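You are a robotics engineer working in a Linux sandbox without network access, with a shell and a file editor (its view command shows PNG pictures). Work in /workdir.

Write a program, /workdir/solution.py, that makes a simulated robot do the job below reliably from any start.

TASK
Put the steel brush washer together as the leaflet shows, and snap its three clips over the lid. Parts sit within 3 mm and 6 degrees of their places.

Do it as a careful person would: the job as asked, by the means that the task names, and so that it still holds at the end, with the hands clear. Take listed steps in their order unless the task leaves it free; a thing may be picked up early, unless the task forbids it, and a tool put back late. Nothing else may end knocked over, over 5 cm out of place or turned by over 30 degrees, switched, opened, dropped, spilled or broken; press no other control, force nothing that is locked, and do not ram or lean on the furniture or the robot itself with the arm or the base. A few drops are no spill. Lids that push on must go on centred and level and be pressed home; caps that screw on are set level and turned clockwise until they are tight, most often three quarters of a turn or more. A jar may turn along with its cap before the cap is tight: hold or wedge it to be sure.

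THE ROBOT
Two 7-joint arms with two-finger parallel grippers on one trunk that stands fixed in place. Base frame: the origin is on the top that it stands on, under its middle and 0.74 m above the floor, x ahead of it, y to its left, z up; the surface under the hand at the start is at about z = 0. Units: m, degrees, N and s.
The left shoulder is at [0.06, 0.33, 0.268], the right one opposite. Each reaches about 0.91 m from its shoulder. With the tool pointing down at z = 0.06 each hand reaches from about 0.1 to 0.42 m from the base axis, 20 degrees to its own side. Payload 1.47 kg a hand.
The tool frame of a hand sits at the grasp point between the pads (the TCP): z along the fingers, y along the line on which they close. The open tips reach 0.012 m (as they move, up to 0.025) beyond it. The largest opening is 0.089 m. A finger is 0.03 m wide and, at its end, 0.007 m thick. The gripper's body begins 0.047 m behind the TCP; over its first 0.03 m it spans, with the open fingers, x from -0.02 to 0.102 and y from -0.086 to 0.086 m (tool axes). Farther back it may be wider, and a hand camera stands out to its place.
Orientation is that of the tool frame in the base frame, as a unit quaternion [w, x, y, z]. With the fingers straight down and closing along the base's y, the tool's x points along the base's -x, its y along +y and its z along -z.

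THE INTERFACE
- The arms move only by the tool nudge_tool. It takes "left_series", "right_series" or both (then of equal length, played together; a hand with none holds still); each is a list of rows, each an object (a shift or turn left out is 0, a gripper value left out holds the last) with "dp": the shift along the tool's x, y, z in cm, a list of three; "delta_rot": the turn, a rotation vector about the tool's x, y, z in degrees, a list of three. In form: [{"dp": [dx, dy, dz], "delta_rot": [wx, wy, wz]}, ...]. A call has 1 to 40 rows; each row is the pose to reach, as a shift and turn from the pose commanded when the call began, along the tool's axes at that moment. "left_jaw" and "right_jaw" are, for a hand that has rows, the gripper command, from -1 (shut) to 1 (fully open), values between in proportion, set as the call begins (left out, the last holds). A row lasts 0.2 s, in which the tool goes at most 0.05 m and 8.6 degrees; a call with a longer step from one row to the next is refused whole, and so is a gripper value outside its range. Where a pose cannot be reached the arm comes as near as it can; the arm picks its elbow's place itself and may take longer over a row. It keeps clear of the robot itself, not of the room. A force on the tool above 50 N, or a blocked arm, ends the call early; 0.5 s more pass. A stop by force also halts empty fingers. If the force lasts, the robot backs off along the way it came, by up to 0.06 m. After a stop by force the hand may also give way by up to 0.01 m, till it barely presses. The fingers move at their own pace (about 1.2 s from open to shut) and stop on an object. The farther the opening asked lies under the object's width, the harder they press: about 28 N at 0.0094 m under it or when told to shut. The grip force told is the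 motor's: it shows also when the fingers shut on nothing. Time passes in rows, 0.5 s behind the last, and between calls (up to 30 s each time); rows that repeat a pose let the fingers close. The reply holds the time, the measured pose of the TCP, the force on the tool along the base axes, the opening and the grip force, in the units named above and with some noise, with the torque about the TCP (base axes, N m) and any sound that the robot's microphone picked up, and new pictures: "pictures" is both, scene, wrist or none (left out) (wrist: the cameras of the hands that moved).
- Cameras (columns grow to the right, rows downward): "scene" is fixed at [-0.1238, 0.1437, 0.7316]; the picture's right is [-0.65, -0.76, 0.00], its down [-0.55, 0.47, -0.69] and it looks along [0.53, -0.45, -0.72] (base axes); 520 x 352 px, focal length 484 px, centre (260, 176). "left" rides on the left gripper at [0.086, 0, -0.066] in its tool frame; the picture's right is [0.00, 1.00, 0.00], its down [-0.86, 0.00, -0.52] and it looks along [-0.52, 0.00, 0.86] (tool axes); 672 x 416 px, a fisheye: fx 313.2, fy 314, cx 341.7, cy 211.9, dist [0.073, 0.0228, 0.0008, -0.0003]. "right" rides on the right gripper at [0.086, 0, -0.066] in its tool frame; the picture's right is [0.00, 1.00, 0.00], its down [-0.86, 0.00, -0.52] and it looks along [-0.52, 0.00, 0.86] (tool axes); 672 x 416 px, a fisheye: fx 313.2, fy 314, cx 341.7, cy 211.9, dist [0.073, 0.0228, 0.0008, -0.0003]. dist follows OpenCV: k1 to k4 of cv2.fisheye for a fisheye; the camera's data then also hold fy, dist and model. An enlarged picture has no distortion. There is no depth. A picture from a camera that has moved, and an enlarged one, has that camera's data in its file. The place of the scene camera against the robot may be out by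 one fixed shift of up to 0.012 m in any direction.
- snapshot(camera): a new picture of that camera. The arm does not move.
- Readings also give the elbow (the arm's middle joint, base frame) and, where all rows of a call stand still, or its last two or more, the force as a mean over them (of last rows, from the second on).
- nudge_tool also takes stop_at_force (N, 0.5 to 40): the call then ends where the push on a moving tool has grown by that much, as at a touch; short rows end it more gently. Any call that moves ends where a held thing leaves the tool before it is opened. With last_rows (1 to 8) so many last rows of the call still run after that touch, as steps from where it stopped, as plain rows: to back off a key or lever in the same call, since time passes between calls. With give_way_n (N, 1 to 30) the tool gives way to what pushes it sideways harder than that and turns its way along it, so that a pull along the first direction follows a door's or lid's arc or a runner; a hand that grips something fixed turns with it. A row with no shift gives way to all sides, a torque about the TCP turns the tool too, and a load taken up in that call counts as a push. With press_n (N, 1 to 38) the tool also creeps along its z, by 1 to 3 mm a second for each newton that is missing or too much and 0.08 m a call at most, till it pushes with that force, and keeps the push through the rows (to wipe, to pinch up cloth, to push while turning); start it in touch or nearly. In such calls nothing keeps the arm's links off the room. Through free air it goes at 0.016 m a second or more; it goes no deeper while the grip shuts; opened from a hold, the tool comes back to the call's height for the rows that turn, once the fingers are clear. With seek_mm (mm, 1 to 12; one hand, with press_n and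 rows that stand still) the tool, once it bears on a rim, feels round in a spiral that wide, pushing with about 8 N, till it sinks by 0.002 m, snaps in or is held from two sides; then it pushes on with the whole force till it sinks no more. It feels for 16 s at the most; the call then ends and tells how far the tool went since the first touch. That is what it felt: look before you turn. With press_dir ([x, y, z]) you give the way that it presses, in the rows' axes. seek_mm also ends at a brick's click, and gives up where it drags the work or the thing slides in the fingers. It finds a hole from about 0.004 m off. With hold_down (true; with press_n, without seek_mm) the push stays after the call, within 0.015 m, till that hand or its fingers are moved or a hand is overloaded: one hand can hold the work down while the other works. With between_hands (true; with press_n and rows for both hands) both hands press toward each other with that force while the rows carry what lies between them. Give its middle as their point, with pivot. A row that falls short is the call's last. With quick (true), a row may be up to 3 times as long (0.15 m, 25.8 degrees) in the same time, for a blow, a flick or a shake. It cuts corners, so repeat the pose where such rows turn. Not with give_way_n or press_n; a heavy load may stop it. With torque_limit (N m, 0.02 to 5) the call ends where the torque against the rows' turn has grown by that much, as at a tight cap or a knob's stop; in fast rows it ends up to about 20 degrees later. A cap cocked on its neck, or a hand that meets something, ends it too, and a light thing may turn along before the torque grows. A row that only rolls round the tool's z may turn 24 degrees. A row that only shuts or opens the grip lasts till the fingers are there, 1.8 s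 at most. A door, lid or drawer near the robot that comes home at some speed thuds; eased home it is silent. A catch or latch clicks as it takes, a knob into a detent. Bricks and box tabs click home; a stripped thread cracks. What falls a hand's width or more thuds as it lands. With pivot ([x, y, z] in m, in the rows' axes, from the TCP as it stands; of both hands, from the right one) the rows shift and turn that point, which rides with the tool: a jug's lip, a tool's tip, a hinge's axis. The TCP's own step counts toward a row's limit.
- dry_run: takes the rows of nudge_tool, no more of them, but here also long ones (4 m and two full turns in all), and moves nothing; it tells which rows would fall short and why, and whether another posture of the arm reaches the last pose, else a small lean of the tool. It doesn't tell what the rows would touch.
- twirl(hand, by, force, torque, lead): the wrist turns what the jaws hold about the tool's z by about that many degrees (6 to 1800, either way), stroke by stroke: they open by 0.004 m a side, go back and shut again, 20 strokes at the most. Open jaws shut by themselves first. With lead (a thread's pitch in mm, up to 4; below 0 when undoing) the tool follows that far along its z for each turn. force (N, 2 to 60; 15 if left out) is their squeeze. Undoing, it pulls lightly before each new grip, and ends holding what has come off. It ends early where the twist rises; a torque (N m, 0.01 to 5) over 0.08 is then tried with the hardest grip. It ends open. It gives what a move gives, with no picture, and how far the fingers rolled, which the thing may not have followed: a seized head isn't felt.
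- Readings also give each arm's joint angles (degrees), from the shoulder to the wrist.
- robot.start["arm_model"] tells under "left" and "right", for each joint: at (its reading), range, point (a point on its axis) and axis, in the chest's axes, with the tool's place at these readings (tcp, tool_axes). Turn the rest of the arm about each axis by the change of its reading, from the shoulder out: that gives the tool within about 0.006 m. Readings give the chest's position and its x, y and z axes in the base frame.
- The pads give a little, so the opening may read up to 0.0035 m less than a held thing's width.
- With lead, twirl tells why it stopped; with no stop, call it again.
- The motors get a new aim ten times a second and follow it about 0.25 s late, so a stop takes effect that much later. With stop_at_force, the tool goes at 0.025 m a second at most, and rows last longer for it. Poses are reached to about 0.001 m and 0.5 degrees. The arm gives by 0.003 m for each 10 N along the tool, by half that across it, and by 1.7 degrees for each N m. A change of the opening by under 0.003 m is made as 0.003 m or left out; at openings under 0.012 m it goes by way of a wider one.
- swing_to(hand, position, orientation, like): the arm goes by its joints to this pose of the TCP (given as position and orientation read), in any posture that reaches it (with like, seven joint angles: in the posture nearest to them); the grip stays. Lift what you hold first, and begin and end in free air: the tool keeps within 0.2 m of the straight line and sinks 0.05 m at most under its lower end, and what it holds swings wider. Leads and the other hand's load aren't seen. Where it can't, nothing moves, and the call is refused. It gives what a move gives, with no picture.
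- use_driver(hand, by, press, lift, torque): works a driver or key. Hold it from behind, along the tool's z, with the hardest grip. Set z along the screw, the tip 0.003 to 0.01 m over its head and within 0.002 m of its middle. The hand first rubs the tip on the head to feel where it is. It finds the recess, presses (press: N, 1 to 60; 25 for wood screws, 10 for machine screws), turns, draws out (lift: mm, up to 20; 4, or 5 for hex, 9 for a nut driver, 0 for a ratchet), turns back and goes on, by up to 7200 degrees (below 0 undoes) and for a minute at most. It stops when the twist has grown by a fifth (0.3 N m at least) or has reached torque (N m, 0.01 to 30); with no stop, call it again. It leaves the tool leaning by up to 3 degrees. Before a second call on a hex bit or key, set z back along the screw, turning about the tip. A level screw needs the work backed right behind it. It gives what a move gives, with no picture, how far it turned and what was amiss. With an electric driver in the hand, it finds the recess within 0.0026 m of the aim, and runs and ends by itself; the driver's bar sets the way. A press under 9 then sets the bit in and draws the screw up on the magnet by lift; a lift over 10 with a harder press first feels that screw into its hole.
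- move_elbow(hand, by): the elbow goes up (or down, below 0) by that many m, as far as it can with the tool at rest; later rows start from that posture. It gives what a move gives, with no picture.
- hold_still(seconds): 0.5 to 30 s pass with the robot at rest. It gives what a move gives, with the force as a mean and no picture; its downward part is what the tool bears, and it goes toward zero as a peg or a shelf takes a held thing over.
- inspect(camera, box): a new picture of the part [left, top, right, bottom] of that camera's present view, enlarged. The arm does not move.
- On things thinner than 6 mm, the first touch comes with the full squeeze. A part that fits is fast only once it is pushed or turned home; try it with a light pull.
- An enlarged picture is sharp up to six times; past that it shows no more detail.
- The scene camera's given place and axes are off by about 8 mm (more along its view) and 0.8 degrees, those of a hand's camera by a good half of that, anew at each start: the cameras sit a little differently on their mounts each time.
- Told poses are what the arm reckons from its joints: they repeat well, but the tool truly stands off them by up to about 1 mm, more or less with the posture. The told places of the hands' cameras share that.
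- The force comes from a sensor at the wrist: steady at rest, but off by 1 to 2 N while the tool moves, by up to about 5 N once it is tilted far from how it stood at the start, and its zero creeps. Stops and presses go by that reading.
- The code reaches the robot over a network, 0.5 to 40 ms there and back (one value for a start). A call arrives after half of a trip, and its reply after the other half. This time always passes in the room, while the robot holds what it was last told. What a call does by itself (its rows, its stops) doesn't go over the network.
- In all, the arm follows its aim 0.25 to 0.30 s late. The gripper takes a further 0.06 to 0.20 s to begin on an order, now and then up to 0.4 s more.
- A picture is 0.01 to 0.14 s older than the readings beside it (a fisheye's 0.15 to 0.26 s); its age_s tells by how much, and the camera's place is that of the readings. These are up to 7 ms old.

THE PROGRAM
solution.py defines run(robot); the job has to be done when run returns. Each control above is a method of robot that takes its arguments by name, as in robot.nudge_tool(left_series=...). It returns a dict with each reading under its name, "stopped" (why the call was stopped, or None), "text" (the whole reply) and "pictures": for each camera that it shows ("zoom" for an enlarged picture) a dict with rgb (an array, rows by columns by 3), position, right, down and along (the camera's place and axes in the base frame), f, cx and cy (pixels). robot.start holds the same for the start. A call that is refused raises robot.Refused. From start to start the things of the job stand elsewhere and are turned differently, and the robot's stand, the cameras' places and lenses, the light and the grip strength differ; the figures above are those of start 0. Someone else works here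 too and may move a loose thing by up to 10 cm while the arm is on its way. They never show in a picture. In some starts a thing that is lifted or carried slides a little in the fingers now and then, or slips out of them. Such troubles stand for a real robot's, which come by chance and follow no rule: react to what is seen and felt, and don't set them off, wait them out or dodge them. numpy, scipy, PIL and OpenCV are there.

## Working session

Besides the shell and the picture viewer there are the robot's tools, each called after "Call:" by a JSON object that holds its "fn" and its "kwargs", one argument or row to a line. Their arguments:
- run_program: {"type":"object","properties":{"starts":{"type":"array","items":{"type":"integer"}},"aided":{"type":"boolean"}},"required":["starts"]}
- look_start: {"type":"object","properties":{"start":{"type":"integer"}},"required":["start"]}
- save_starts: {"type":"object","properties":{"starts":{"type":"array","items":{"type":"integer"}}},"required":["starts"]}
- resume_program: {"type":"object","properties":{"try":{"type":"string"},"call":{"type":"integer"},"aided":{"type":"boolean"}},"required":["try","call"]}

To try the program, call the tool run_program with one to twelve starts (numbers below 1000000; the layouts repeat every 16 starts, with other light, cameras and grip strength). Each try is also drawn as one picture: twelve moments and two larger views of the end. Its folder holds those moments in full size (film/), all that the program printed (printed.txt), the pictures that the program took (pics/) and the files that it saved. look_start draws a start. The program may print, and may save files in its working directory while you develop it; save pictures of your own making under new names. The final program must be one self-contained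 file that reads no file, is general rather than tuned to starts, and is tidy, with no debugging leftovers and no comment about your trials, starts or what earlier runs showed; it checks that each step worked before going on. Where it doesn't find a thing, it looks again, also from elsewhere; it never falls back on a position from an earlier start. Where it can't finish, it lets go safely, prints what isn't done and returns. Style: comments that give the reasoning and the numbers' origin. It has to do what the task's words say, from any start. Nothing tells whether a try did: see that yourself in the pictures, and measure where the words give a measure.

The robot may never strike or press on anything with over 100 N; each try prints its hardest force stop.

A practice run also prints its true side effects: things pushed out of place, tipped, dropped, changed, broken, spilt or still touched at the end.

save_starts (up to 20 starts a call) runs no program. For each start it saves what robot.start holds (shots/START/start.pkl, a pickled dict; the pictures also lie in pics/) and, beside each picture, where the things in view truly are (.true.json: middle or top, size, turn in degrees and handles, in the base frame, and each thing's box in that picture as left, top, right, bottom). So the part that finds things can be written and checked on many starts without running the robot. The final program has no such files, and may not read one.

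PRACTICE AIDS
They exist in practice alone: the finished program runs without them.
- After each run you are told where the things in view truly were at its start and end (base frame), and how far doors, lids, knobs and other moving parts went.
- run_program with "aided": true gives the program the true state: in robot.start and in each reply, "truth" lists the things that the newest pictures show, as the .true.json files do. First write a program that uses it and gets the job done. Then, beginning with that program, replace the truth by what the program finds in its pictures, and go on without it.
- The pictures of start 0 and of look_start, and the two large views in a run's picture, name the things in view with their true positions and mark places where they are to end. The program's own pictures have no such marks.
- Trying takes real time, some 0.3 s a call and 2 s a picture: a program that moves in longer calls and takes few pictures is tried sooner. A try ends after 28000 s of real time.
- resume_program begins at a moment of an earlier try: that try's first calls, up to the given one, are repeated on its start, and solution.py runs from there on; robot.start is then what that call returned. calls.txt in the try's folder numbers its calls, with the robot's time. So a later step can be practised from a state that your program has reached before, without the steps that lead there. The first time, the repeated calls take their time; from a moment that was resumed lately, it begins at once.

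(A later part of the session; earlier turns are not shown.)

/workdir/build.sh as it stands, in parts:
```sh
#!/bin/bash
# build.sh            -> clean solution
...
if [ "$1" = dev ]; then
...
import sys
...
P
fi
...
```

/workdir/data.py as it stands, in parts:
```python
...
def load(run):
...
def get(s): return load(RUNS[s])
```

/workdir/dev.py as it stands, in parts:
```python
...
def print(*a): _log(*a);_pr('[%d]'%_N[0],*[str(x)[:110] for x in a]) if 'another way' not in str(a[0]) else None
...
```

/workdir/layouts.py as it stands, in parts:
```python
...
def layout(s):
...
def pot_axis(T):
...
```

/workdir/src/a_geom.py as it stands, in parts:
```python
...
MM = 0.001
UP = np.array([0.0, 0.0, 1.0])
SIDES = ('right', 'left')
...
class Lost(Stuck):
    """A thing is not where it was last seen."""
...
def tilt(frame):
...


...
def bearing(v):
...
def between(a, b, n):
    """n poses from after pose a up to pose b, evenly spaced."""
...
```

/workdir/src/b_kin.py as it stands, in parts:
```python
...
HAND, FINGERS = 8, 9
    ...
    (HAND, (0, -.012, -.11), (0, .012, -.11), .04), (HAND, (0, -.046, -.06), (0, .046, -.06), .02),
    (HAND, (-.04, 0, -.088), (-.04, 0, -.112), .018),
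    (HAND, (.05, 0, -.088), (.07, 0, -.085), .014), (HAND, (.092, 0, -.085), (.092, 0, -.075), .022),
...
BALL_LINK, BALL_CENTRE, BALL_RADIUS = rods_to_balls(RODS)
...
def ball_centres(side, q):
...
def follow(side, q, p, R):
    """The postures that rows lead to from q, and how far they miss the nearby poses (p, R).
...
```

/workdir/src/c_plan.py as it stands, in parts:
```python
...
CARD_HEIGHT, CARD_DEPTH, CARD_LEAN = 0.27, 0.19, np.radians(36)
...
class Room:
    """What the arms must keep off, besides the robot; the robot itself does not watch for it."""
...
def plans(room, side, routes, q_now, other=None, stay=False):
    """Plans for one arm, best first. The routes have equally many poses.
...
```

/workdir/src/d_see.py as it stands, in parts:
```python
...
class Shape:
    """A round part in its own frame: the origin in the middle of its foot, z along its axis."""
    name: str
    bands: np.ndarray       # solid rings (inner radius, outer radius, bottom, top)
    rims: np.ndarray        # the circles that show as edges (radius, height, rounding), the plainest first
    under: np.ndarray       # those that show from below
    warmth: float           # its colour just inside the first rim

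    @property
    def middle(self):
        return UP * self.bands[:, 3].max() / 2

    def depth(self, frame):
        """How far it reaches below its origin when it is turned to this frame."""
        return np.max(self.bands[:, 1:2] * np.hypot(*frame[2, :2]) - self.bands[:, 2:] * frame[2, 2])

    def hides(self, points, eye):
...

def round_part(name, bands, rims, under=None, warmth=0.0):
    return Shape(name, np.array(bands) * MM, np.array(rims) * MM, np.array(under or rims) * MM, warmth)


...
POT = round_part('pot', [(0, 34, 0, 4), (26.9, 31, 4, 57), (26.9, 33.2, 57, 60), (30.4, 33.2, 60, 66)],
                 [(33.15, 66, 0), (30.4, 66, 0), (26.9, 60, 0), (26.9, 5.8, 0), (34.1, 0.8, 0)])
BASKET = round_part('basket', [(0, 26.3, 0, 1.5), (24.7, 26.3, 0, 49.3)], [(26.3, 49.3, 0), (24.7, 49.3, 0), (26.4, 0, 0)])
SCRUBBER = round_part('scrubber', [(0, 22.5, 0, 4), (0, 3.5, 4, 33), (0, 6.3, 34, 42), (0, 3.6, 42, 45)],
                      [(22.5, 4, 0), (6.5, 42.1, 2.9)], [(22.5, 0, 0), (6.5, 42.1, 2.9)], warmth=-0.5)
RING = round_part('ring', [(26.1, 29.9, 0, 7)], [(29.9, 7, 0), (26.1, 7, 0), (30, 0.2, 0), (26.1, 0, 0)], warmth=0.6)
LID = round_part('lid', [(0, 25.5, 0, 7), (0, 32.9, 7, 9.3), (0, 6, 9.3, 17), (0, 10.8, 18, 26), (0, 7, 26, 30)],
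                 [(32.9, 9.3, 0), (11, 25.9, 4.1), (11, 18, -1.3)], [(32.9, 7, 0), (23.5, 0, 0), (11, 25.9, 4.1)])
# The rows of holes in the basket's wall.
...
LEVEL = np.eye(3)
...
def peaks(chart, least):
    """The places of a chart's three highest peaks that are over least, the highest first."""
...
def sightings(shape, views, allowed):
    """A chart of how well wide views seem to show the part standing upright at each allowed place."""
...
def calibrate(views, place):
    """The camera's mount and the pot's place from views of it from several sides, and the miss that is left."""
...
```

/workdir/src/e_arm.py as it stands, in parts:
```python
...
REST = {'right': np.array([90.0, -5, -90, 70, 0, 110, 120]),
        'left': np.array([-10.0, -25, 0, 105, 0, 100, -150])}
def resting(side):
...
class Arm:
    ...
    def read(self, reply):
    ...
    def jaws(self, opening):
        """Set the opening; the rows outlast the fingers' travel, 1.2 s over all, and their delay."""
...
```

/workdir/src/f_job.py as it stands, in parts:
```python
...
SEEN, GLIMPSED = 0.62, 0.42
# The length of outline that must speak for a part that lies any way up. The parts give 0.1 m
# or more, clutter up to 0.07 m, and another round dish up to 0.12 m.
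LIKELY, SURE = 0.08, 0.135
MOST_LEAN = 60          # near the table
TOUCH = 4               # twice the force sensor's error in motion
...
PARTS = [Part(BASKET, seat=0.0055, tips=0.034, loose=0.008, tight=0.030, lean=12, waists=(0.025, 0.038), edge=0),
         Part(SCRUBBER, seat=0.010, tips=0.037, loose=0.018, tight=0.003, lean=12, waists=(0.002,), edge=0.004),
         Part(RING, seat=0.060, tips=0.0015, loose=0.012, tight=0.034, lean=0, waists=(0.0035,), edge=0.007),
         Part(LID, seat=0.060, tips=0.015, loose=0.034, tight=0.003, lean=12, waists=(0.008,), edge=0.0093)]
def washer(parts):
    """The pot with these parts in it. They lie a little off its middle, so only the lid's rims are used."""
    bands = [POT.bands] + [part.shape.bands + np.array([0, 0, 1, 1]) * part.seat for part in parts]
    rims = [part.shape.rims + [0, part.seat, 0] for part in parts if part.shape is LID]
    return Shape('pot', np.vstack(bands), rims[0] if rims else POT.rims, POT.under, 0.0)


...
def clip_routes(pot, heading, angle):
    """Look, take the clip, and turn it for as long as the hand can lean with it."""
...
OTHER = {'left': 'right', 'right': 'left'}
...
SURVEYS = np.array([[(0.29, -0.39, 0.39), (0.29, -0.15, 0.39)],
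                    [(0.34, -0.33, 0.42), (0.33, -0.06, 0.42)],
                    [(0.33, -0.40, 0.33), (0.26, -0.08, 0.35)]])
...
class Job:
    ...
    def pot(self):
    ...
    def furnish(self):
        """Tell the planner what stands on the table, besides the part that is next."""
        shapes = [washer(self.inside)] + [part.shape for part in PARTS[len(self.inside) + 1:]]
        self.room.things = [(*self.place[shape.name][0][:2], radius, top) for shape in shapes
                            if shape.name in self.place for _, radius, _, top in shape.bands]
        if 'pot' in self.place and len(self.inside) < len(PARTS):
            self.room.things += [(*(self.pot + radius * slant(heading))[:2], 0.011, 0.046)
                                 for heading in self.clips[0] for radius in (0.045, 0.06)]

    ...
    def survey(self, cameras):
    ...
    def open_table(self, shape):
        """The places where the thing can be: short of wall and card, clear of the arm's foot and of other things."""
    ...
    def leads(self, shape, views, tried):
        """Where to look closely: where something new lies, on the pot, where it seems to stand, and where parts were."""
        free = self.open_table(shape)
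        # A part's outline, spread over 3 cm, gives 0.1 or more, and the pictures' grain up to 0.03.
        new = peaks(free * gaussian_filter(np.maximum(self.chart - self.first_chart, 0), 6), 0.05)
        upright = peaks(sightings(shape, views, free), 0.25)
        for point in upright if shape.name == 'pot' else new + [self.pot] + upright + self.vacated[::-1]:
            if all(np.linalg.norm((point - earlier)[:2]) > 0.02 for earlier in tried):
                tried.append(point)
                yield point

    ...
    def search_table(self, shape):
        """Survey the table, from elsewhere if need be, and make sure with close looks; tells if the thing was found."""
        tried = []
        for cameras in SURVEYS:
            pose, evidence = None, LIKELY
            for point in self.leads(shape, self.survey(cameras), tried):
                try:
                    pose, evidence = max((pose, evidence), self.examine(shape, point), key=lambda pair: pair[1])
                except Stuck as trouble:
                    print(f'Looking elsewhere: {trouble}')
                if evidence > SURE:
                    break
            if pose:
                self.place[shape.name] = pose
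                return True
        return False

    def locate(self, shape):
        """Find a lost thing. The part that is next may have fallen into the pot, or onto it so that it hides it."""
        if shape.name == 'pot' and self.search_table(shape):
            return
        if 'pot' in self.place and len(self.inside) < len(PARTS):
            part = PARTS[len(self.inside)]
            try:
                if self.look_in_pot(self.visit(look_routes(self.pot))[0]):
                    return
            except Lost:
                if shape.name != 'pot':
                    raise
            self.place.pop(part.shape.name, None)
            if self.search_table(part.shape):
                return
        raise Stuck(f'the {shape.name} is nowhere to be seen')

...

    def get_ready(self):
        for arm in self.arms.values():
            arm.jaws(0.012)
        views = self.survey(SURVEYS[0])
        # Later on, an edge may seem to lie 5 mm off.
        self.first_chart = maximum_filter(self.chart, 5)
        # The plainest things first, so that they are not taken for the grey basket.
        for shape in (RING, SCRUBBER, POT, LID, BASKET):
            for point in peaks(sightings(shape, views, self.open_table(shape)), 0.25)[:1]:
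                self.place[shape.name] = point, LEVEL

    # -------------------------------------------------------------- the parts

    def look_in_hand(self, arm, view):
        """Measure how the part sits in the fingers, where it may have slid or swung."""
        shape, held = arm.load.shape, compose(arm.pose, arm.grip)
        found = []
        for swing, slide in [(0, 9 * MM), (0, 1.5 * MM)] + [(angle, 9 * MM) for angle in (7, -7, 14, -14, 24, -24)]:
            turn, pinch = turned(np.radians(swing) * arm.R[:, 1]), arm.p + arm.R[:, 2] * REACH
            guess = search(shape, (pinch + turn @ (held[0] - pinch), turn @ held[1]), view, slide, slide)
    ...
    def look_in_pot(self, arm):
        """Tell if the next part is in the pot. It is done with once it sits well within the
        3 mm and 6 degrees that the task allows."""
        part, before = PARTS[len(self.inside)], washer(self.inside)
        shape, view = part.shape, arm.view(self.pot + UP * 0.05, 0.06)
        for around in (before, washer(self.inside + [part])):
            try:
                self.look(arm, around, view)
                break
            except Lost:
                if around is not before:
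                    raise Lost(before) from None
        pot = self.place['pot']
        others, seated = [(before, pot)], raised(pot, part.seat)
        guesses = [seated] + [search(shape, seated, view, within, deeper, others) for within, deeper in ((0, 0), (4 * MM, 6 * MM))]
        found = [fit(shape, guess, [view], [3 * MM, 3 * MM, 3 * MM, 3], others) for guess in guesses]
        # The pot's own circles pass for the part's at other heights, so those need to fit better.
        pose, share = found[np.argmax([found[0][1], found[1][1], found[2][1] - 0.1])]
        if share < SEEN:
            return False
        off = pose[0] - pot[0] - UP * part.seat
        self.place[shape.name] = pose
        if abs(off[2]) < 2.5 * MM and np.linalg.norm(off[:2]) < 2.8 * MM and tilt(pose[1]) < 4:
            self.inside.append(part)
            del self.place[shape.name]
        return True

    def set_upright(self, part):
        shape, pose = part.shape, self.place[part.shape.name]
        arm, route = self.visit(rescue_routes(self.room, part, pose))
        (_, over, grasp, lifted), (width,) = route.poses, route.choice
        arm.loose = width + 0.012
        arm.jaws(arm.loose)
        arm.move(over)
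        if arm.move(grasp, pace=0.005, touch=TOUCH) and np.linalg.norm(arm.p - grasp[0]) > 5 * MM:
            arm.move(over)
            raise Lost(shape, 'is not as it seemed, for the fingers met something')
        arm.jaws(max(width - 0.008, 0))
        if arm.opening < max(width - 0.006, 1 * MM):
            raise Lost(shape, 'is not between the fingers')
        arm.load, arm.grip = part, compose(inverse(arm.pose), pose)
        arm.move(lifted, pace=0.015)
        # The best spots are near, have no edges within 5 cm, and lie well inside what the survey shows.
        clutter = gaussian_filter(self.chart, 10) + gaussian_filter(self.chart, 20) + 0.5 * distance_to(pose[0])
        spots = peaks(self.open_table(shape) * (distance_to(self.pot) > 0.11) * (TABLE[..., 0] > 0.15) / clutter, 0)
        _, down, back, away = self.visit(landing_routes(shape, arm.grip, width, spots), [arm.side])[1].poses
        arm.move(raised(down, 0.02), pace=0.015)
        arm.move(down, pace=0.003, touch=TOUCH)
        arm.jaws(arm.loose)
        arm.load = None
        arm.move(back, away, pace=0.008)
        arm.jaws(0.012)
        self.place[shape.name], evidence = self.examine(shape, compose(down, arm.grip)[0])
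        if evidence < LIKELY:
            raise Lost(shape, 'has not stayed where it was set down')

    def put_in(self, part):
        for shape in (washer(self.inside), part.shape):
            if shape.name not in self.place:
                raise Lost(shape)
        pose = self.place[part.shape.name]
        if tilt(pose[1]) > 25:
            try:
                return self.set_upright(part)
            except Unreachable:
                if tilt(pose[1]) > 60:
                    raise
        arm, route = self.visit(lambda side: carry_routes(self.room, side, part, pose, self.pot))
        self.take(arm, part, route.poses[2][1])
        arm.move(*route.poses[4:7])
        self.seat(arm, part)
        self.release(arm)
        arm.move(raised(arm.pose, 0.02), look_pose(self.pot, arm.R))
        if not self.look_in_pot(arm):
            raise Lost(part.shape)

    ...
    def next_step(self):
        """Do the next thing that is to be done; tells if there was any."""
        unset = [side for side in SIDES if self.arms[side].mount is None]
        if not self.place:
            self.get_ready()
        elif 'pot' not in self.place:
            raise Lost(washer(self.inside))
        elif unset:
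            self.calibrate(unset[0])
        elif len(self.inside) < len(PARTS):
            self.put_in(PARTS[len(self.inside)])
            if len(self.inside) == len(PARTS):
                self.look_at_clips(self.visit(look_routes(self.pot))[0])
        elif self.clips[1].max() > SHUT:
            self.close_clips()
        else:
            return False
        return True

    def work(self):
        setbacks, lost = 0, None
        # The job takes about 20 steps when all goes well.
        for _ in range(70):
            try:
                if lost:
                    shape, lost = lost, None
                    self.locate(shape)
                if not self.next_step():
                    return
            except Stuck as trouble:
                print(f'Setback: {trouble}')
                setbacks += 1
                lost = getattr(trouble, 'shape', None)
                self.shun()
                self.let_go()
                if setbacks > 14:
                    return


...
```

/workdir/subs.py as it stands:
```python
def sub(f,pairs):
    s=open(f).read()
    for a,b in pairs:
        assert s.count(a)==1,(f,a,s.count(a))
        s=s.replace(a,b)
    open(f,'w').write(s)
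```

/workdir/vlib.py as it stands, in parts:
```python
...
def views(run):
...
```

View /workdir/pics/chart.png

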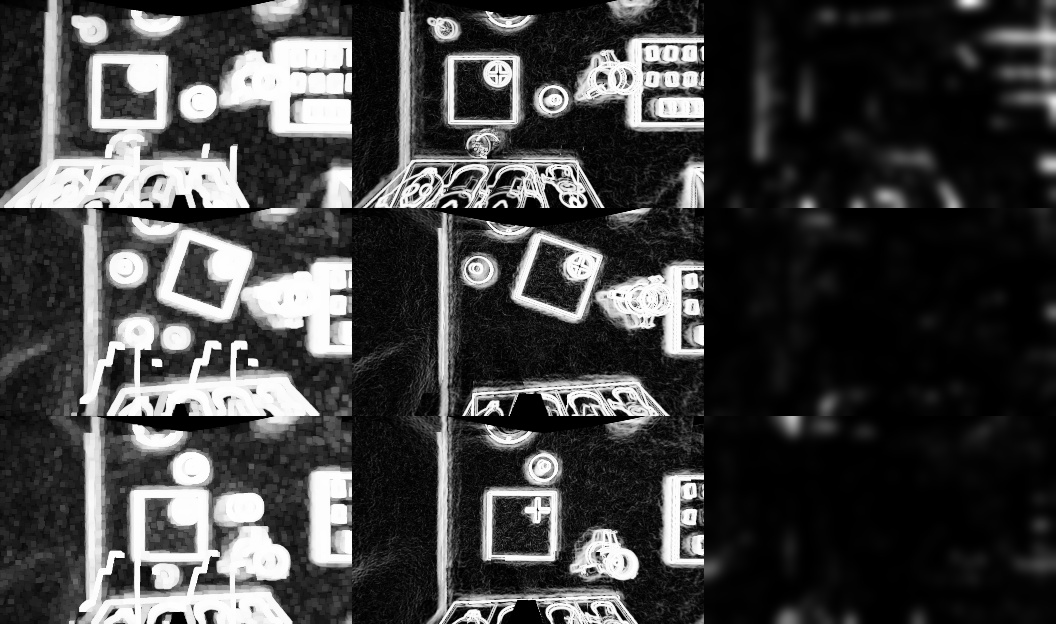

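```bash
cd /workdir && python - <<'E'
import pickle
V=pickle.load(open('runs/034_start13/views.pkl','rb'));last=None;out=[]
for o in V:
    t=o['truth'].get('brush washer leaflet')
    if t is not last: out.append((o['n'],t and t['centre'][0]))
    last=t
print(out)
E
ls runs/034_start13/film | tr '\n' ' '; cat > t_gap.py <<'E'
from vlib import *
exec(open('src/e_arm.py').read());exec(open('src/f_job.py').read())
np.set_printoptions(precision=0,suppress=True,linewidth=200)
d=pickle.load(open('runs/034_start13/state_210.pkl','rb'));pot=d['place']['pot'][0]*[1,1,0]
q=np.array([[36,30,18,90,-10,61,-132.]]);card=np.array([.4985-.239*np.tan(np.radians(4)),-np.tan(np.radians(4))])
r=[r for r in clip_routes(pot,-8.3,115.) if r.choice[:2]==(180,0)][0];cur=r.poses[0]
for k,p in enumerate(r.poses):
    for s in between(cur,p,8): q,_=follow('left',q,s[0][None],s[1][None])
    cur=p;c=ball_centres('left',q)[0];x,y,z=c.T
    g=np.maximum((card[0]+card[1]*y-x)*np.cos(CARD_LEAN)+z*np.sin(CARD_LEAN),z-CARD_HEIGHT)-BALL_RADIUS;i=np.argsort(g)[:3]
    print(k,[(int(BALL_LINK[j]),round(g[j]*1e3),c[j]*1e3) for j in i])
E
python t_gap.py
```

```text
[(6, 0.595), (9, 0.595), (15, 0.595), (17, 0.595), (19, 0.595), (30, 0.595), (32, 0.595), (34, 0.595), (51, 0.595), (53, 0.595), (66, 0.595), (76, 0.595), (78, 0.595), (86, 0.595), (88, 0.595), (98, 0.595), (103, 0.595), (105, 0.595), (113, 0.595), (115, 0.595), (126, 0.595), (136, 0.595), (138, 0.595), (146, 0.595), (148, 0.595), (159, 0.595), (162, 0.595), (168, 0.595), (180, 0.595), (183, 0.595), (195, 0.595), (198, 0.595), (210, 0.595), (215, 0.595), (224, 0.598), (227, 0.598), (239, 0.598), (242, 0.598), (254, 0.598), (261, 0.598), (273, 0.598), (276, 0.598), (288, 0.598), (292, 0.598), (304, 0.598), (317, 0.598), (318, 0.598), (351, 0.598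), (366, 0.598), (367, 0.598), (395, 0.598), (411, 0.598), (412, 0.598), (438, 0.598)]
00_0s.png 01_31s.png 02_73s.png 03_96s.png 04_130s.png 05_165s.png 06_228s.png 07_285s.png 08_359s.png 09_444s.png 10_609s.png 11_735s.png 0 [(9, 102, array([ 445., -124.,  142.])), (9, 105, array([ 443., -140.,  142.])), (9, 121, array([ 448., -102.,  180.]))]
1 [(8, 39, array([ 537., -146.,  160.])), (8, 43, array([ 541., -146.,  171.])), (9, 46, array([ 471., -128.,   82.]))]
2 [(8, 13, array([ 537., -146.,  115.])), (8, 17, array([ 541., -146.,  126.])), (9, 20, array([ 471., -128.,   37.]))]
3 [(9, 26, array([ 471., -128.,   48.])), (9, 29, array([ 469., -144.,   48.])), (9, 45, array([ 474., -106.,   86.]))]
4 [(9, 35, array([ 467., -127.,   58.])), (9, 38, array([ 465., -143.,   58.])), (9, 62, array([ 459., -104.,   94.]))]
5 [(9, 58, array([ 467., -127.,   98.])), (9, 61, array([ 465., -143.,   98.])), (9, 85, array([ 459., -104.,  134.]))]
6 [(9, 102, array([ 445., -124.,  142.])), (9, 105, array([ 443., -140.,  142.])), (9, 121, array([ 448., -102.,  180.]))]
```

```bash
cd /workdir && cat > /tmp/e5.py <<'E'
from subs import sub
sub('src/b_kin.py',[("(HAND, (-.04, 0, -.088), (-.04, 0, -.112), .018),","(HAND, (-.052, 0, -.088), (-.052, 0, -.112), .024),")])
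sub('src/d_see.py',[("""    warmth: float           # its colour just inside the first rim
""","""    warmth: float           # its colour just inside the first rim
    proof: float            # the length of outline that it shows any way up, and that clutter does not
"""),
("""def round_part(name, bands, rims, under=None, warmth=0.0):
    return Shape(name, np.array(bands) * MM, np.array(rims) * MM, np.array(under or rims) * MM, warmth)""",
"""def round_part(name, bands, rims, under=None, warmth=0.0, proof=125):
    return Shape(name, np.array(bands) * MM, np.array(rims) * MM, np.array(under or rims) * MM, warmth, proof * MM)"""),
("warmth=-0.5)","warmth=-0.5, proof=85)"),
("[(32.9, 7, 0), (23.5, 0, 0), (11, 25.9, 4.1)])","[(32.9, 7, 0), (23.5, 0, 0), (11, 25.9, 4.1)], proof=95)"),
])
s=open('src/f_job.py').read()
a=s.index('    def get_ready');b=s.index('    # -------------------------------------------------------------- the parts')
s=s[:a]+'''    def take_stock(self):
        views = self.survey(SURVEYS[0])
        # Later on, an edge may seem to lie 5 mm off.
        self.first_chart = maximum_filter(self.chart, 5)
        # The plainest things first, so that they are not taken for the grey basket.
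        for shape in (RING, SCRUBBER, LID, BASKET):
            for point in peaks(sightings(shape, views, self.open_table(shape)), 0.25)[:1]:
                self.place[shape.name] = point, LEVEL

'''+s[b:]
open('src/f_job.py','w').write(s)
sub('src/f_job.py',[
("""# The length of outline that must speak for a part that lies any way up. The parts give 0.1 m
# or more, clutter up to 0.07 m, and another round dish up to 0.12 m.
LIKELY, SURE = 0.08, 0.135
""",""),
("POT.under, 0.0)","POT.under, POT.warmth, POT.proof)"),
("pose, evidence = None, LIKELY","pose, evidence = None, shape.proof"),
("if evidence > SURE:","if evidence > 1.3 * shape.proof:"),
("if evidence < LIKELY:","if evidence < shape.proof:"),
("""        # A part's outline, spread over 3 cm, gives 0.1 or more, and the pictures' grain up to 0.03.
        new = peaks(free * gaussian_filter(np.maximum(self.chart - self.first_chart, 0), 6), 0.05)
        upright = peaks(sightings(shape, views, free), 0.25)
        for point in upright if shape.name == 'pot' else new + [self.pot] + upright + self.vacated[::-1]:
""","""        points = peaks(sightings(shape, views, free), 0.25)
        if shape.name != 'pot':
            # A part's outline, spread over 3 cm, gives 0.1 or more, and the pictures' grain up to 0.03.
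            new = peaks(free * gaussian_filter(np.maximum(self.chart - self.first_chart, 0), 6), 0.05)
            points = new + self.vacated[-1:] + [self.pot] + points + self.vacated
        for point in points:
"""),
("where something new lies, on the pot, where it seems to stand, and where parts were.","where something new lies, where parts were, on the pot, and where it seems to stand."),
("""        unset = [side for side in SIDES if self.arms[side].mount is None]
        if not self.place:
            self.get_ready()
        elif 'pot' not in self.place:
            raise Lost(washer(self.inside))
        elif unset:
            self.calibrate(unset[0])
""","""        unset = [side for side in SIDES if self.arms[side].mount is None]
        if 'pot' not in self.place:
            self.locate(POT)
        elif unset:
            self.calibrate(unset[0])
        elif self.first_chart is None:
            self.take_stock()
"""),
("""        if 'pot' in self.place and len(self.inside) < len(PARTS):
            part = PARTS""","""        if self.first_chart is not None and len(self.inside) < len(PARTS):
            part = PARTS"""),
("""        for shape in (washer(self.inside), part.shape):
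            if shape.name not in self.place:
                raise Lost(shape)
        pose = self.place[part.shape.name]
""","""        if part.shape.name not in self.place:
            raise Lost(part.shape, 'has yet to be found')
        pose = self.place[part.shape.name]
"""),
("""        setbacks, lost = 0, None
""","""        for arm in self.arms.values():
            arm.jaws(arm.loose)
        setbacks, lost = 0, None
"""),
("""        \"\"\"Tell if the next part is in the pot. It is done with once it sits well within the
        3 mm and 6 degrees that the task allows.\"\"\"
""","""        \"\"\"Tell if the next part is in the pot.\"\"\"
"""),
("""        if share < SEEN:
            return False
        off = pose[0] - pot[0] - UP * part.seat
        self.place[shape.name] = pose
        if abs(off[2]) < 2.5 * MM and np.linalg.norm(off[:2]) < 2.8 * MM and tilt(pose[1]) < 4:
            self.inside.append(part)
            del self.place[shape.name]
        return True
""","""        # A coloured part cannot be mistaken for the pot, and so needs to show less.
        if share < (GLIMPSED if shape.warmth else SEEN):
            return False
        self.place[shape.name] = pose
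        self.tick_off(part)
        return True

    def tick_off(self, part):
        \"\"\"A part is done with once it sits well within the 3 mm and 6 degrees that the task allows.\"\"\"
        foot, frame = self.place[part.shape.name]
        off = foot - self.place['pot'][0] - UP * part.seat
        if abs(off[2]) < 2.5 * MM and np.linalg.norm(off[:2]) < 2.8 * MM and tilt(frame) < 4:
            self.inside.append(part)
            del self.place[part.shape.name]
"""),
("""            if self.search_table(part.shape):
                return
""","""            if self.search_table(part.shape):
                return self.tick_off(part)
"""),
])
E
python /tmp/e5.py; cat > t_clipplan.py <<'E'
from vlib import *
exec(open('src/e_arm.py').read());exec(open('src/f_job.py').read())
from layouts import layout
for s in map(int,sys.argv[1:]):
    d,T=layout(s);pot,h0=pot_axis(T);pot=np.r_[pot,0];L=T['brush washer leaflet'];sl=-np.tan(np.radians(L['yaw']+90))
    wall=T['large pan tray']['centre'][1]-.697 if 'large pan tray' in T else -.5
    room=Room(wall,np.array([L['centre'][0]-.0965-sl*L['centre'][1],sl]));room.things=[(*pot[:2],r,t) for _,r,_,t in washer(PARTS).bands]
    H=[bearing(np.array(T[k]['pivot'])-pot) for k in T if 'clip' in k][0];out=[]
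    for h in H+np.arange(3)*120:
        r=[]
        for a in (115.,80.,45.):
            P=sorted([p for side in SIDES for p in plans(room,side,clip_routes(pot,h,a),REST[side],resting(OTHER[side]))[:1]],key=lambda p:p.cost)
            r.append('%s%.1f/%.0f'%(P[0].side[0],P[0].cost,P[0].gap*1e3) if P else 'NONE')
        out.append('%4.0f '%((h+180)%360-180)+' '.join(r))
    print(s,(pot[:2]*1e3).round(),'|'.join(out),flush=True)
E
export OMP_NUM_THREADS=1 OPENBLAS_NUM_THREADS=1; (python t_clipplan.py 0 1 2 3 4 5 6 7 > /tmp/c1.txt 2>&1 &) ; python t_clipplan.py 8 9 10 11 12 13 14 15 > /tmp/c2.txt 2>&1; sleep 10; cat /tmp/c1.txt /tmp/c2.txt
```

```text
0 [ 351. -126.]   66 l0.2/28 l0.2/45 l0.2/57|-174 l0.2/29 l0.2/46 l0.2/57| -54 l0.2/28 r0.2/34 l0.2/57
1 [ 301. -241.]   47 l0.2/28 l0.2/45 l0.2/57| 167 l0.2/29 l0.2/46 l0.2/57| -73 r0.4/29 r0.4/34 r0.4/44
2 [292. -60.]   45 l0.2/28 l0.2/45 l0.2/57| 165 r0.3/28 r0.2/33 l0.2/48| -75 l0.3/28 l0.3/46 l0.2/57
3 [ 260. -275.]  -57 r0.5/28 r0.5/45 r0.4/29|  63 l0.3/28 l0.2/45 l0.2/57|-177 l2.4/9 l1.7/20 l1.1/26
8 [ 202. -104.]   29 l0.2/28 l0.2/45 l0.2/57| 149 l1.5/20 l1.0/27 l0.3/37| -91 l0.3/29 l0.3/46 l0.3/57
9 [ 347. -102.]   -3 l0.2/28 l0.2/45 l0.2/57| 117 r0.2/28 r0.2/36 r0.2/36|-123 l0.2/29 l0.2/46 l0.2/57
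10 [288. -81.]   47 l0.2/28 l0.2/45 l0.2/57| 167 r0.2/28 r0.2/45 l0.2/50| -73 r0.2/29 r0.2/46 r0.2/57
11 [258. -87.]   66 l0.2/28 l0.2/45 l0.2/57|-174 l0.2/29 l0.2/45 l0.2/57| -54 l0.2/28 l0.2/45 l0.2/57
Traceback (most recent call last):
  File "/workdir/t_clipplan.py", line 5, in <module>
    d,T=layout(s);pot,h0=pot_axis(T);pot=np.r_[pot,0];L=T['brush washer leaflet'];sl=-np.tan(np.radians(L['yaw']+90))
                                                        ~^^^^^^^^^^^^^^^^^^^^^^^^
KeyError: 'brush washer leaflet'
```

```bash
cd /workdir && sed -i "s/L=T\['brush washer leaflet'\]/L=T.get('brush washer leaflet',dict(centre=[max(pot[0]+.196,.56),pot[1]-.1],yaw=-86))/" t_clipplan.py; export OMP_NUM_THREADS=1 OPENBLAS_NUM_THREADS=1; (python t_clipplan.py 4 5 6 7 > /tmp/c1.txt 2>&1 &) ; python t_clipplan.py 12 13 14 15 > /tmp/c2.txt 2>&1; sleep 10; cat /tmp/c1.txt /tmp/c2.txt
./build.sh dev
```

```text
4 [ 287. -122.]   54 l0.2/28 l0.2/45 l0.2/57| 174 l0.2/29 l0.2/46 l0.2/57| -66 l0.2/28 l0.2/45 l0.2/57
5 [321. -64.]  -30 l0.1/28 l0.1/45 l0.1/57|  90 r0.2/28 r0.2/45 r0.2/57|-150 l0.2/29 l0.2/46 l0.2/57
6 [290. -17.]   19 l0.2/28 l0.2/45 l0.2/57| 139 r0.2/28 r0.2/45 r0.2/57|-101 l0.2/29 l0.2/46 l0.2/57
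7 [ 317. -167.]    5 l0.2/28 l0.2/38 l0.2/57| 125 r0.2/28 r0.2/45 l0.2/57|-115 l0.2/29 l0.2/46 l0.2/57
4 [ 287. -122.]   54 l0.2/28 l0.2/45 l0.2/57| 174 l0.2/29 l0.2/46 l0.2/57| -66 l0.2/28 l0.2/45 l0.2/57
5 [321. -64.]  -30 l0.1/28 l0.1/45 l0.1/57|  90 r0.2/28 r0.2/45 r0.2/57|-150 l0.2/29 l0.2/46 l0.2/57
6 [290. -17.]   19 l0.2/28 l0.2/45 l0.2/57| 139 r0.2/28 r0.2/45 r0.2/57|-101 l0.2/29 l0.2/46 l0.2/57
Traceback (most recent call last):
  File "/workdir/t_clipplan.py", line 5, in <module>
    d,T=layout(s);pot,h0=pot_axis(T);pot=np.r_[pot,0];L=T.get('brush washer leaflet',dict(centre=[max(pot[0]+.196,.56),pot[1]-.1],yaw=-86));sl=-np.tan(np.radians(L['yaw']+90))
                                                        ^^^^^^^^^^^^^^^^^^^^^^^^^
KeyError: 'brush washer leaflet'
12 [ 254. -185.]   31 l0.2/28 l0.2/45 l0.2/57| 151 l0.2/29 l0.2/42 l0.2/57| -89 l0.3/29 l0.3/46 l0.3/57
13 [ 402. -124.]  117 r0.2/28 r0.2/45 r0.2/57|-123 r0.2/29 r0.2/46 r0.2/54|  -3 l1.3/20 l0.9/27 l0.2/30
14 [409. -85.]   55 r0.2/28 r0.2/45 r0.2/57| 175 l0.1/29 l0.1/46 l0.1/57| -65 r0.2/29 r0.2/46 r0.2/46
15 [ 400. -102.]  -19 l0.2/28 l0.1/34 l0.1/57| 101 r0.2/28 r0.2/45 r0.2/57|-139 l0.2/29 l0.2/46 l0.2/57
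1916 solution.py
```

Call:
{"fn": "run_program", "kwargs": {
  "starts": [2,15,10,12,29,19],
  "aided": true
}}

```text
start 2: the program ran to its end; ended at 788 s after 460 calls; force stops 0; side effects: none; picture: runs/035_start2/film.png
truly, at the start (base frame, m): steel brush washer middle [0.295, -0.057, 0.033], turned 134.0 degrees; sieve basket middle [0.409, -0.327, 0.025], turned 80.0 degrees; blue scrubber middle [0.301, -0.386, 0.023], turned -131.0 degrees; orange sealing ring middle [0.182, -0.202, 0.018], turned -79.0 degrees; brush washer lid middle [0.395, -0.183, 0.015], turned -161.0 degrees; first toggle clip middle [0.332, -0.021, 0.033], turned to 115.0 degrees (shut 0.0, open 115.0); third toggle clip middle [0.305, -0.112, 0.033], turned to 115.0 degrees (shut 0.0, open 115.0); second toggle clip middle [0.24, -0.043, 0.033], turned to 115.0 degrees (shut 0.0, open 115.0); draining tray middle [0.229, -0.233, 0.007], turned -79.0 degrees; brush washer leaflet middle [0.626, -0.266, 0.133], turned -89.0 degrees; violet watercolour pan middle [0.307, 0.127, 0.012], turned -96.0 degrees; three well mixing dish middle [0.377, 0.197, 0.014], turned -90.0 degrees; black watercolour pan middle [0.307, 0.176, 0.012], turned -87.0 degrees; scarlet watercolour pan middle [0.243, 0.127, 0.012], turned -85.0 degrees; large pan tray middle [0.315, 0.197, 0.005], turned -90.0 degrees; sky watercolour pan middle [0.243, 0.173, 0.012], turned -96.0 degrees
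truly, at the end (base frame, m): steel brush washer middle [0.293, -0.061, 0.033], turned 124.0 degrees; sieve basket middle [0.291, -0.063, 0.031], turned 121.0 degrees; blue scrubber middle [0.291, -0.062, 0.033], turned -77.0 degrees; orange sealing ring middle [0.29, -0.063, 0.064], turned -68.0 degrees; brush washer lid middle [0.291, -0.063, 0.075], turned -170.0 degrees; colour chart middle [0.634, 0.46, 0.133], turned -90.0 degrees
truly, parts that move: first toggle clip turns from 0 (shut) to 115 (open) degrees: 115 at the start, -0 to 115 on the way, 0 at the end; third toggle clip turns from 0 (shut) to 115 (open) degrees: 115 at the start, -0 to 115 on the way, 0 at the end; second toggle clip turns from 0 (shut) to 115 (open) degrees: 115 at the start, -0 to 115 on the way, 0 at the end
[460] Done: the washer is together and its three clips are shut.

start 15: the program ran to its end; ended at 842 s after 506 calls; force stops 0; side effects: none; picture: runs/035_start15/film.png
truly, at the start (base frame, m): steel brush washer middle [0.399, -0.098, 0.033], turned -170.0 degrees; sieve basket middle [0.181, -0.193, 0.025], turned 2.0 degrees; blue scrubber middle [0.266, -0.085, 0.023], turned 87.0 degrees; orange sealing ring middle [0.361, -0.291, 0.018], turned -108.0 degrees; brush washer lid middle [0.167, -0.297, 0.015], turned -94.0 degrees; third toggle clip middle [0.451, -0.12, 0.033], turned to 115.0 degrees (shut 0.0, open 115.0); draining tray middle [0.386, -0.342, 0.007], turned -108.0 degrees; first toggle clip middle [0.39, -0.047, 0.033], turned to 115.0 degrees (shut 0.0, open 115.0); second toggle clip middle [0.357, -0.136, 0.033], turned to 115.0 degrees (shut 0.0, open 115.0); three well mixing dish middle [0.377,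 0.147, 0.014], turned -90.0 degrees; violet watercolour pan middle [0.307, 0.077, 0.012], turned -96.0 degrees; brush washer leaflet middle [0.625, -0.302, 0.133], turned -89.0 degrees; black watercolour pan middle [0.307, 0.126, 0.012], turned -87.0 degrees; large pan tray middle [0.315, 0.147, 0.005], turned -90.0 degrees; maroon watercolour pan middle [0.307, 0.171, 0.012], turned -92.0 degrees; scarlet watercolour pan middle [0.243, 0.077, 0.012], turned -85.0 degrees
truly, at the end (base frame, m): steel brush washer middle [0.401, -0.097, 0.033], turned -174.0 degrees; blue scrubber middle [0.403, -0.101, 0.033], turned 96.0 degrees; orange sealing ring middle [0.401, -0.1, 0.064], turned -99.0 degrees; brush washer lid middle [0.401, -0.1, 0.075], turned -68.0 degrees; colour chart middle [0.634, 0.41, 0.133], turned -90.0 degrees; brush washer leaflet middle [0.625, -0.302, 0.133], turned -89.0 degrees
truly, parts that move: third toggle clip turns from 0 (shut) to 115 (open) degrees: 115 at the start, -0 to 115 on the way, 0 at the end; first toggle clip turns from 0 (shut) to 115 (open) degrees: 115 at the start, -0 to 115 on the way, 0 at the end; second toggle clip turns from 0 (shut) to 115 (open) degrees: 115 at the start, 0 to 115 on the way, 0 at the end
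[506] Done: the washer is together and its three clips are shut.

start 10: the program ran to its end; ended at 919 s after 552 calls; force stops 0; side effects: none; picture: runs/035_start10/film.png
truly, at the start (base frame, m): steel brush washer middle [0.284, -0.08, 0.033], turned -105.0 degrees; sieve basket middle [0.328, -0.173, 0.025], turned -96.0 degrees; blue scrubber middle [0.211, -0.259, 0.023], turned 85.0 degrees; orange sealing ring middle [0.311, -0.333, 0.018], turned -92.0 degrees; brush washer lid middle [0.147, -0.489, 0.015], turned -58.0 degrees; third toggle clip middle [0.326, -0.042, 0.033], turned to 115.0 degrees (shut 0.0, open 115.0); second toggle clip middle [0.301, -0.134, 0.033], turned to 115.0 degrees (shut 0.0, open 115.0); draining tray middle [0.35, -0.374, 0.007], turned -92.0 degrees; first toggle clip middle [0.234, -0.066, 0.033], turned to 115.0 degrees (shut 0.0, open 115.0); violet watercolour pan middle [0.307, 0.027, 0.012], turned -96.0 degrees; brush washer leaflet middle [0.585, -0.248, 0.133], turned -95.0 degrees; three well mixing dish middle [0.377, 0.097, 0.014], turned -90.0 degrees; black watercolour pan middle [0.307, 0.076, 0.012], turned -87.0 degrees; scarlet watercolour pan middle [0.243, 0.027, 0.012], turned -85.0 degrees; large pan tray middle [0.315, 0.097, 0.005], turned -90.0 degrees; sky watercolour pan middle [0.243, 0.073, 0.012], turned -96.0 degrees
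truly, at the end (base frame, m): steel brush washer middle [0.286, -0.076, 0.033], turned -109.0 degrees; sieve basket middle [0.29, -0.077, 0.031], turned -100.0 degrees; blue scrubber middle [0.291, -0.077, 0.033], turned 96.0 degrees; orange sealing ring middle [0.29, -0.077, 0.064], turned -89.0 degrees; brush washer lid middle [0.29, -0.078, 0.075], turned 45.0 degrees; colour chart middle [0.634, 0.36, 0.133], turned -90.0 degrees; brush washer leaflet middle [0.585, -0.248, 0.133], turned -95.0 degrees
truly, parts that move: third toggle clip turns from 0 (shut) to 115 (open) degrees: 115 at the start, -0 to 115 on the way, 0 at the end; second toggle clip turns from 0 (shut) to 115 (open) degrees: 115 at the start, -0 to 115 on the way, 0 at the end; first toggle clip turns from 0 (shut) to 115 (open) degrees: 115 at the start, -0 to 115 on the way, 0 at the end
[552] Done: the washer is together and its three clips are shut.

start 12: the program ran to its end; ended at 807 s after 479 calls; force stops 0; side effects: none; picture: runs/035_start12/film.png
truly, at the start (base frame, m): steel brush washer middle [0.258, -0.183, 0.033], turned 121.0 degrees; sieve basket middle [0.451, -0.179, 0.025], turned 141.0 degrees; blue scrubber middle [0.365, -0.2, 0.023], turned 100.0 degrees; orange sealing ring middle [0.343, -0.364, 0.018], turned -95.0 degrees; brush washer lid middle [0.178, -0.432, 0.015], turned -24.0 degrees; first toggle clip middle [0.303, -0.156, 0.033], turned to 115.0 degrees (shut 0.0, open 115.0); draining tray middle [0.379, -0.407, 0.007], turned -95.0 degrees; violet watercolour pan middle [0.307, 0.027, 0.012], turned -96.0 degrees; three well mixing dish middle [0.377, 0.097, 0.014], turned -90.0 degrees; black watercolour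 pan middle [0.307, 0.075, 0.012], turned -87.0 degrees; scarlet watercolour pan middle [0.243, 0.026, 0.012], turned -85.0 degrees; third toggle clip middle [0.257, -0.24, 0.033], turned to 115.0 degrees (shut 0.0, open 115.0); second toggle clip middle [0.208, -0.158, 0.033], turned to 115.0 degrees (shut 0.0, open 115.0); large pan tray middle [0.315, 0.097, 0.005], turned -90.0 degrees; maroon watercolour pan middle [0.307, 0.121, 0.012], turned -92.0 degrees; sky watercolour pan middle [0.243, 0.072, 0.012], turned -96.0 degrees
truly, at the end (base frame, m): steel brush washer middle [0.26, -0.184, 0.033], turned 115.0 degrees; sieve basket middle [0.257, -0.186, 0.031], turned 152.0 degrees; blue scrubber middle [0.258, -0.185, 0.033], turned 109.0 degrees; orange sealing ring middle [0.257, -0.185, 0.064], turned -56.0 degrees; brush washer lid middle [0.257, -0.186, 0.075], turned 50.0 degrees; colour chart middle [0.634, 0.36, 0.133], turned -90.0 degrees
truly, parts that move: first toggle clip turns from 0 (shut) to 115 (open) degrees: 115 at the start, -0 to 115 on the way, 0 at the end; third toggle clip turns from 0 (shut) to 115 (open) degrees: 115 at the start, -0 to 115 on the way, 0 at the end; second toggle clip turns from 0 (shut) to 115 (open) degrees: 115 at the start, -0 to 115 on the way, 0 at the end
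[479] Done: the washer is together and its three clips are shut.

start 29: the program ran to its end; ended at 890 s after 521 calls; force stops 0; side effects: none; picture: runs/035_start29/film.png
truly, at the start (base frame, m): steel brush washer middle [0.399, -0.127, 0.033], turned -36.0 degrees; sieve basket middle [0.277, -0.031, 0.025], turned 176.0 degrees; blue scrubber middle [0.446, -0.282, 0.023], turned 1.0 degrees; orange sealing ring middle [0.295, -0.255, 0.018], turned -90.0 degrees; brush washer lid middle [0.151, -0.24, 0.015], turned 96.0 degrees; draining tray middle [0.335, -0.295, 0.007], turned -90.0 degrees; third toggle clip middle [0.378, -0.075, 0.033], turned to 115.0 degrees (shut 0.0, open 115.0); second toggle clip middle [0.456, -0.13, 0.033], turned to 115.0 degrees (shut 0.0, open 115.0); first toggle clip middle [0.369, -0.17, 0.033], turned to 115.0 degrees (shut 0.0, open 115.0); brush washer leaflet middle [0.595, -0.239, 0.133], turned -86.0 degrees; violet watercolour pan middle [0.307, 0.127, 0.012], turned -96.0 degrees; three well mixing dish middle [0.377, 0.197, 0.014], turned -90.0 degrees; black watercolour pan middle [0.307, 0.176, 0.012], turned -87.0 degrees; scarlet watercolour pan middle [0.243, 0.127, 0.012], turned -85.0 degrees; large pan tray middle [0.315, 0.197, 0.005], turned -90.0 degrees; maroon watercolour pan middle [0.307, 0.221, 0.012], turned -92.0 degrees
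truly, at the end (base frame, m): steel brush washer middle [0.397, -0.122, 0.033], turned -35.0 degrees; sieve basket middle [0.399, -0.12, 0.031], turned -176.0 degrees; blue scrubber middle [0.399, -0.12, 0.033], turned 27.0 degrees; orange sealing ring middle [0.398, -0.12, 0.064], turned -76.0 degrees; brush washer lid middle [0.397, -0.121, 0.075], turned 123.0 degrees; colour chart middle [0.634, 0.46, 0.133], turned -90.0 degrees; brush washer leaflet middle [0.595, -0.239, 0.133], turned -86.0 degrees
truly, parts that move: third toggle clip turns from 0 (shut) to 115 (open) degrees: 115 at the start, -0 to 115 on the way, 0 at the end; second toggle clip turns from 0 (shut) to 115 (open) degrees: 115 at the start, -0 to 115 on the way, 0 at the end; first toggle clip turns from 0 (shut) to 115 (open) degrees: 115 at the start, -0 to 115 on the way, 0 at the end
[521] Done: the washer is together and its three clips are shut.

start 19: the program ran to its end; ended at 1085 s after 619 calls; force stops 0; side effects: none; picture: runs/035_start19/film.png
truly, at the start (base frame, m): steel brush washer middle [0.256, -0.275, 0.033], turned -85.0 degrees; sieve basket middle [0.373, -0.156, 0.025], turned -29.0 degrees; blue scrubber middle [0.191, -0.185, 0.023], turned 136.0 degrees; orange sealing ring middle [0.262, -0.45, 0.018], turned -112.0 degrees; brush washer lid middle [0.165, -0.574, 0.016], turned -30.0 degrees; three well mixing dish middle [0.327, 0.047, 0.014], turned -90.0 degrees; brush washer leaflet middle [0.564, -0.353, 0.133], turned -90.0 degrees; violet watercolour pan middle [0.257, -0.023, 0.012], turned -96.0 degrees; black watercolour pan middle [0.257, 0.026, 0.012], turned -87.0 degrees; large pan tray middle [0.265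, 0.047, 0.005], turned -90.0 degrees; maroon watercolour pan middle [0.257, 0.071, 0.012], turned -92.0 degrees; draining tray middle [0.284, -0.502, 0.007], turned -112.0 degrees; third toggle clip middle [0.283, -0.225, 0.033], turned to 115.0 degrees (shut 0.0, open 115.0); forest watercolour pan middle [0.257, 0.115, 0.012], turned -97.0 degrees; second toggle clip middle [0.291, -0.32, 0.033], turned to 115.0 degrees (shut 0.0, open 115.0); scarlet watercolour pan middle [0.193, -0.024, 0.012], turned -85.0 degrees
truly, at the end (base frame, m): steel brush washer middle [0.263, -0.278, 0.033], turned -85.0 degrees; sieve basket middle [0.266, -0.277, 0.031], turned -38.0 degrees; blue scrubber middle [0.265, -0.278, 0.033], turned 140.0 degrees; orange sealing ring middle [0.266, -0.278, 0.064], turned -64.0 degrees; brush washer lid middle [0.265, -0.277, 0.075], turned 54.0 degrees; colour chart middle [0.584, 0.31, 0.133], turned -90.0 degrees; brush washer leaflet middle [0.564, -0.353, 0.133], turned -90.0 degrees
truly, parts that move: third toggle clip turns from 0 (shut) to 115 (open) degrees: 115 at the start, -0 to 115 on the way, 0 at the end; second toggle clip turns from 0 (shut) to 115 (open) degrees: 115 at the start, -0 to 115 on the way, 0 at the end; first toggle clip turns from 0 (shut) to 115 (open) degrees: 115 at the start, -0 to 115 on the way, 0 at the end
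[85] Setback: the basket is not where it was
[484] Setback: the hands cannot get to both sides of the pot
[619] Done: the washer is together and its three clips are shut.
```

```bash
cd /workdir; ./build.sh >/dev/null; cp solution.py bak/solution_035_clean.py; cp -r src bak/src_035; grep -v "fit \|both \[\|clips h\|stop: stopped in row.*as much\|Trying another" runs/035_start19/log.txt | awk -F'[][]' '$2>=395 || ($2>60&&$2<130)' | cut -c1-230 | head -70; grep -c "REFUSED\|dry:\|OTHER POS" runs/035*/log.txt
```

```text
[72] seat basket
[85] Setback: the basket is not where it was
[85] let_go
[92] locate basket
[92]  plan left cost 0.11 gap 101 [] [ 60  31  10  88  -6  61 -48]
[97] put_in scrubber
[97]  plan left cost 0.07 gap 30 [] [ 72  11   0 117   0  52 -48]
[114] seat scrubber
[128] put_in ring
[401]    heard: click
[412]  plan right cost 0.14 gap 84 [] [ 160   50 -141  163   32   64  132]
[416] snap_clip 2
[416]  plan right cost 0.28 gap 30 [-90  15   0] [ 87 -40 -69 135 -31  80 126]
[422]  plan left cost 0.54 gap 58 [90  8  0] [ 77  32   6  80 -12  67   0]
[427] REFUSED swing_to it found no way there; nothing moved left from [ 53.  20.  12.  84. -10.  76. -28.] to [ 77.  32.   6.  80. -12.  67.  -0.] other [ 84. -35. -67. 136. -27.  77. 122.] gap 12 (8-0)
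[431]  plan right cost 0.53 gap 35 [90 25  0] [101 -41 -81 126 -29  89 -54]
[438]  plan left cost 0.41 gap 58 [90  8  0] [ 44  47  59  78 -48  79  18]
[443] REFUSED swing_to it found no way there; nothing moved left from [ 37.  29.  46.  82. -40.  86. -22.] to [ 44.  47.  59.  78. -48.  79.  18.] other [101. -39. -81. 126. -28.  88. -55.] gap 12 (8-0)
[448]  plan left cost 0.86 gap 63 [-90  15  10] [  31   50   74   93  -68   74 -150]
[452] REFUSED swing_to it found no way there; nothing moved left from [  34.   43.   65.   90.  -59.   76. -119.] to [  31.   50.   74.   93.  -68.   74. -150.] other [ 89.  -4. -90.  70.   1. 110. 120.] gap 10 (8-0)
[452]  plan left cost 0.99 gap 54 [-90  15 -10] [ 52  55   0  46  18  80 -36]
[457]  plan right cost 3.14 gap 8 [90  8 10] [ 75 -38 -14 160 157 -64 -18]
[464] REFUSED swing_to it found no way there; nothing moved right from [ 52. -52. -19. 165. 127. -59.   2.] to [ 75. -38. -14. 160. 157. -64. -18.] other [ 52.  55.   1.  46.  17.  80. -36.] gap 109 (6-4)
[467]  plan right cost 0.91 gap 54 [-90  15  10] [125 -48 -95 112 147 -76 -48]
[471]  plan left cost 0.68 gap 58 [90  8  0] [-116  -34 -156   80  -23   69    6]
[476] REFUSED swing_to it found no way there; nothing moved left from [-80. -21. -94. 101. -48.  91. -32.] to [-102.   -7. -122.  100.  -48.   92.  -11.] other [125. -48. -94. 112. 147. -76. -48.] gap 208 (9-0)
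[482]  plan left cost 0.89 gap 63 [-90  15  10] [-140  -36 -124   94  -52   63 -156]
[484] REFUSED swing_to it found no way there; nothing moved left from [ -98.  -19. -103.  101.  -44.   87.  -66.] to [-116.  -16. -113.  101.  -40.   82.  -99.] other [ 90.  -5. -90.  70.   0. 110. 120.] gap 149 (8-2)
[484] Setback: the hands cannot get to both sides of the pot
[484] let_go
[484] snap_clip 2
[487]  plan right cost 0.66 gap 58 [-90  25   0] [ 116  -27 -100  117  -19   85  114]
[491]  plan left cost 0.87 gap 63 [90 15 10] [-149  -50 -106   93  -68   74   30]
[493] REFUSED swing_to it found no way there; nothing moved left from [ -45.  -45.  -12.  109.   -6.   94. -124.] to [-82. -65. -24. 114. -11.  88. -99.] other [ 116.  -26. -100.  117.  -18.   84.  113.] gap 342 (3-0)
[494]  plan right cost 0.54 gap 50 [90  8  0] [127 -34 -97 117 148 -70 132]
[502]  plan left cost 1.11 gap 38 [90 15 10] [-82 -25 162  98  -9  48   0]
[507] REFUSED swing_to it found no way there; nothing moved left from [-58. -23. 125.  98.  -7.  58. -36.] to [-82. -25. 162.  98.  -9.  48.  -0.] other [128. -34. -97. 117. 148. -70. 132.] gap 10 (8-0)
[511]  plan right cost 2.87 gap 8 [-90   8  10] [ 66 -37  -9 159 160 -63 156]
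[516]  plan left cost 1.09 gap 54 [ 90  15 -10] [ 39  48  30  63  -5  70 156]
[552]    heard: click
[563]  plan left cost 0.05 gap 72 [] [ 59  49  28  62 -22  74 144]
[566] snap_clip 1
[566]  plan left cost 0.26 gap 63 [-90  15   0] [ -8  47  82 108 -42  59  60]
[571]  plan right cost 0.44 gap 29 [90 15  0] [  87   44 -137  159 -137  -73  126]
[601]    heard: click
[611]  plan right cost 0.06 gap 30 [] [ 115   54 -130  159 -138  -69  132]
[619] Done: the washer is together and its three clips are shut.
[619] cpu 245
runs/035_start10/log.txt:0
runs/035_start12/log.txt:0
runs/035_start15/log.txt:0
runs/035_start19/log.txt:8
runs/035_start2/log.txt:0
runs/035_start29/log.txt:1
```

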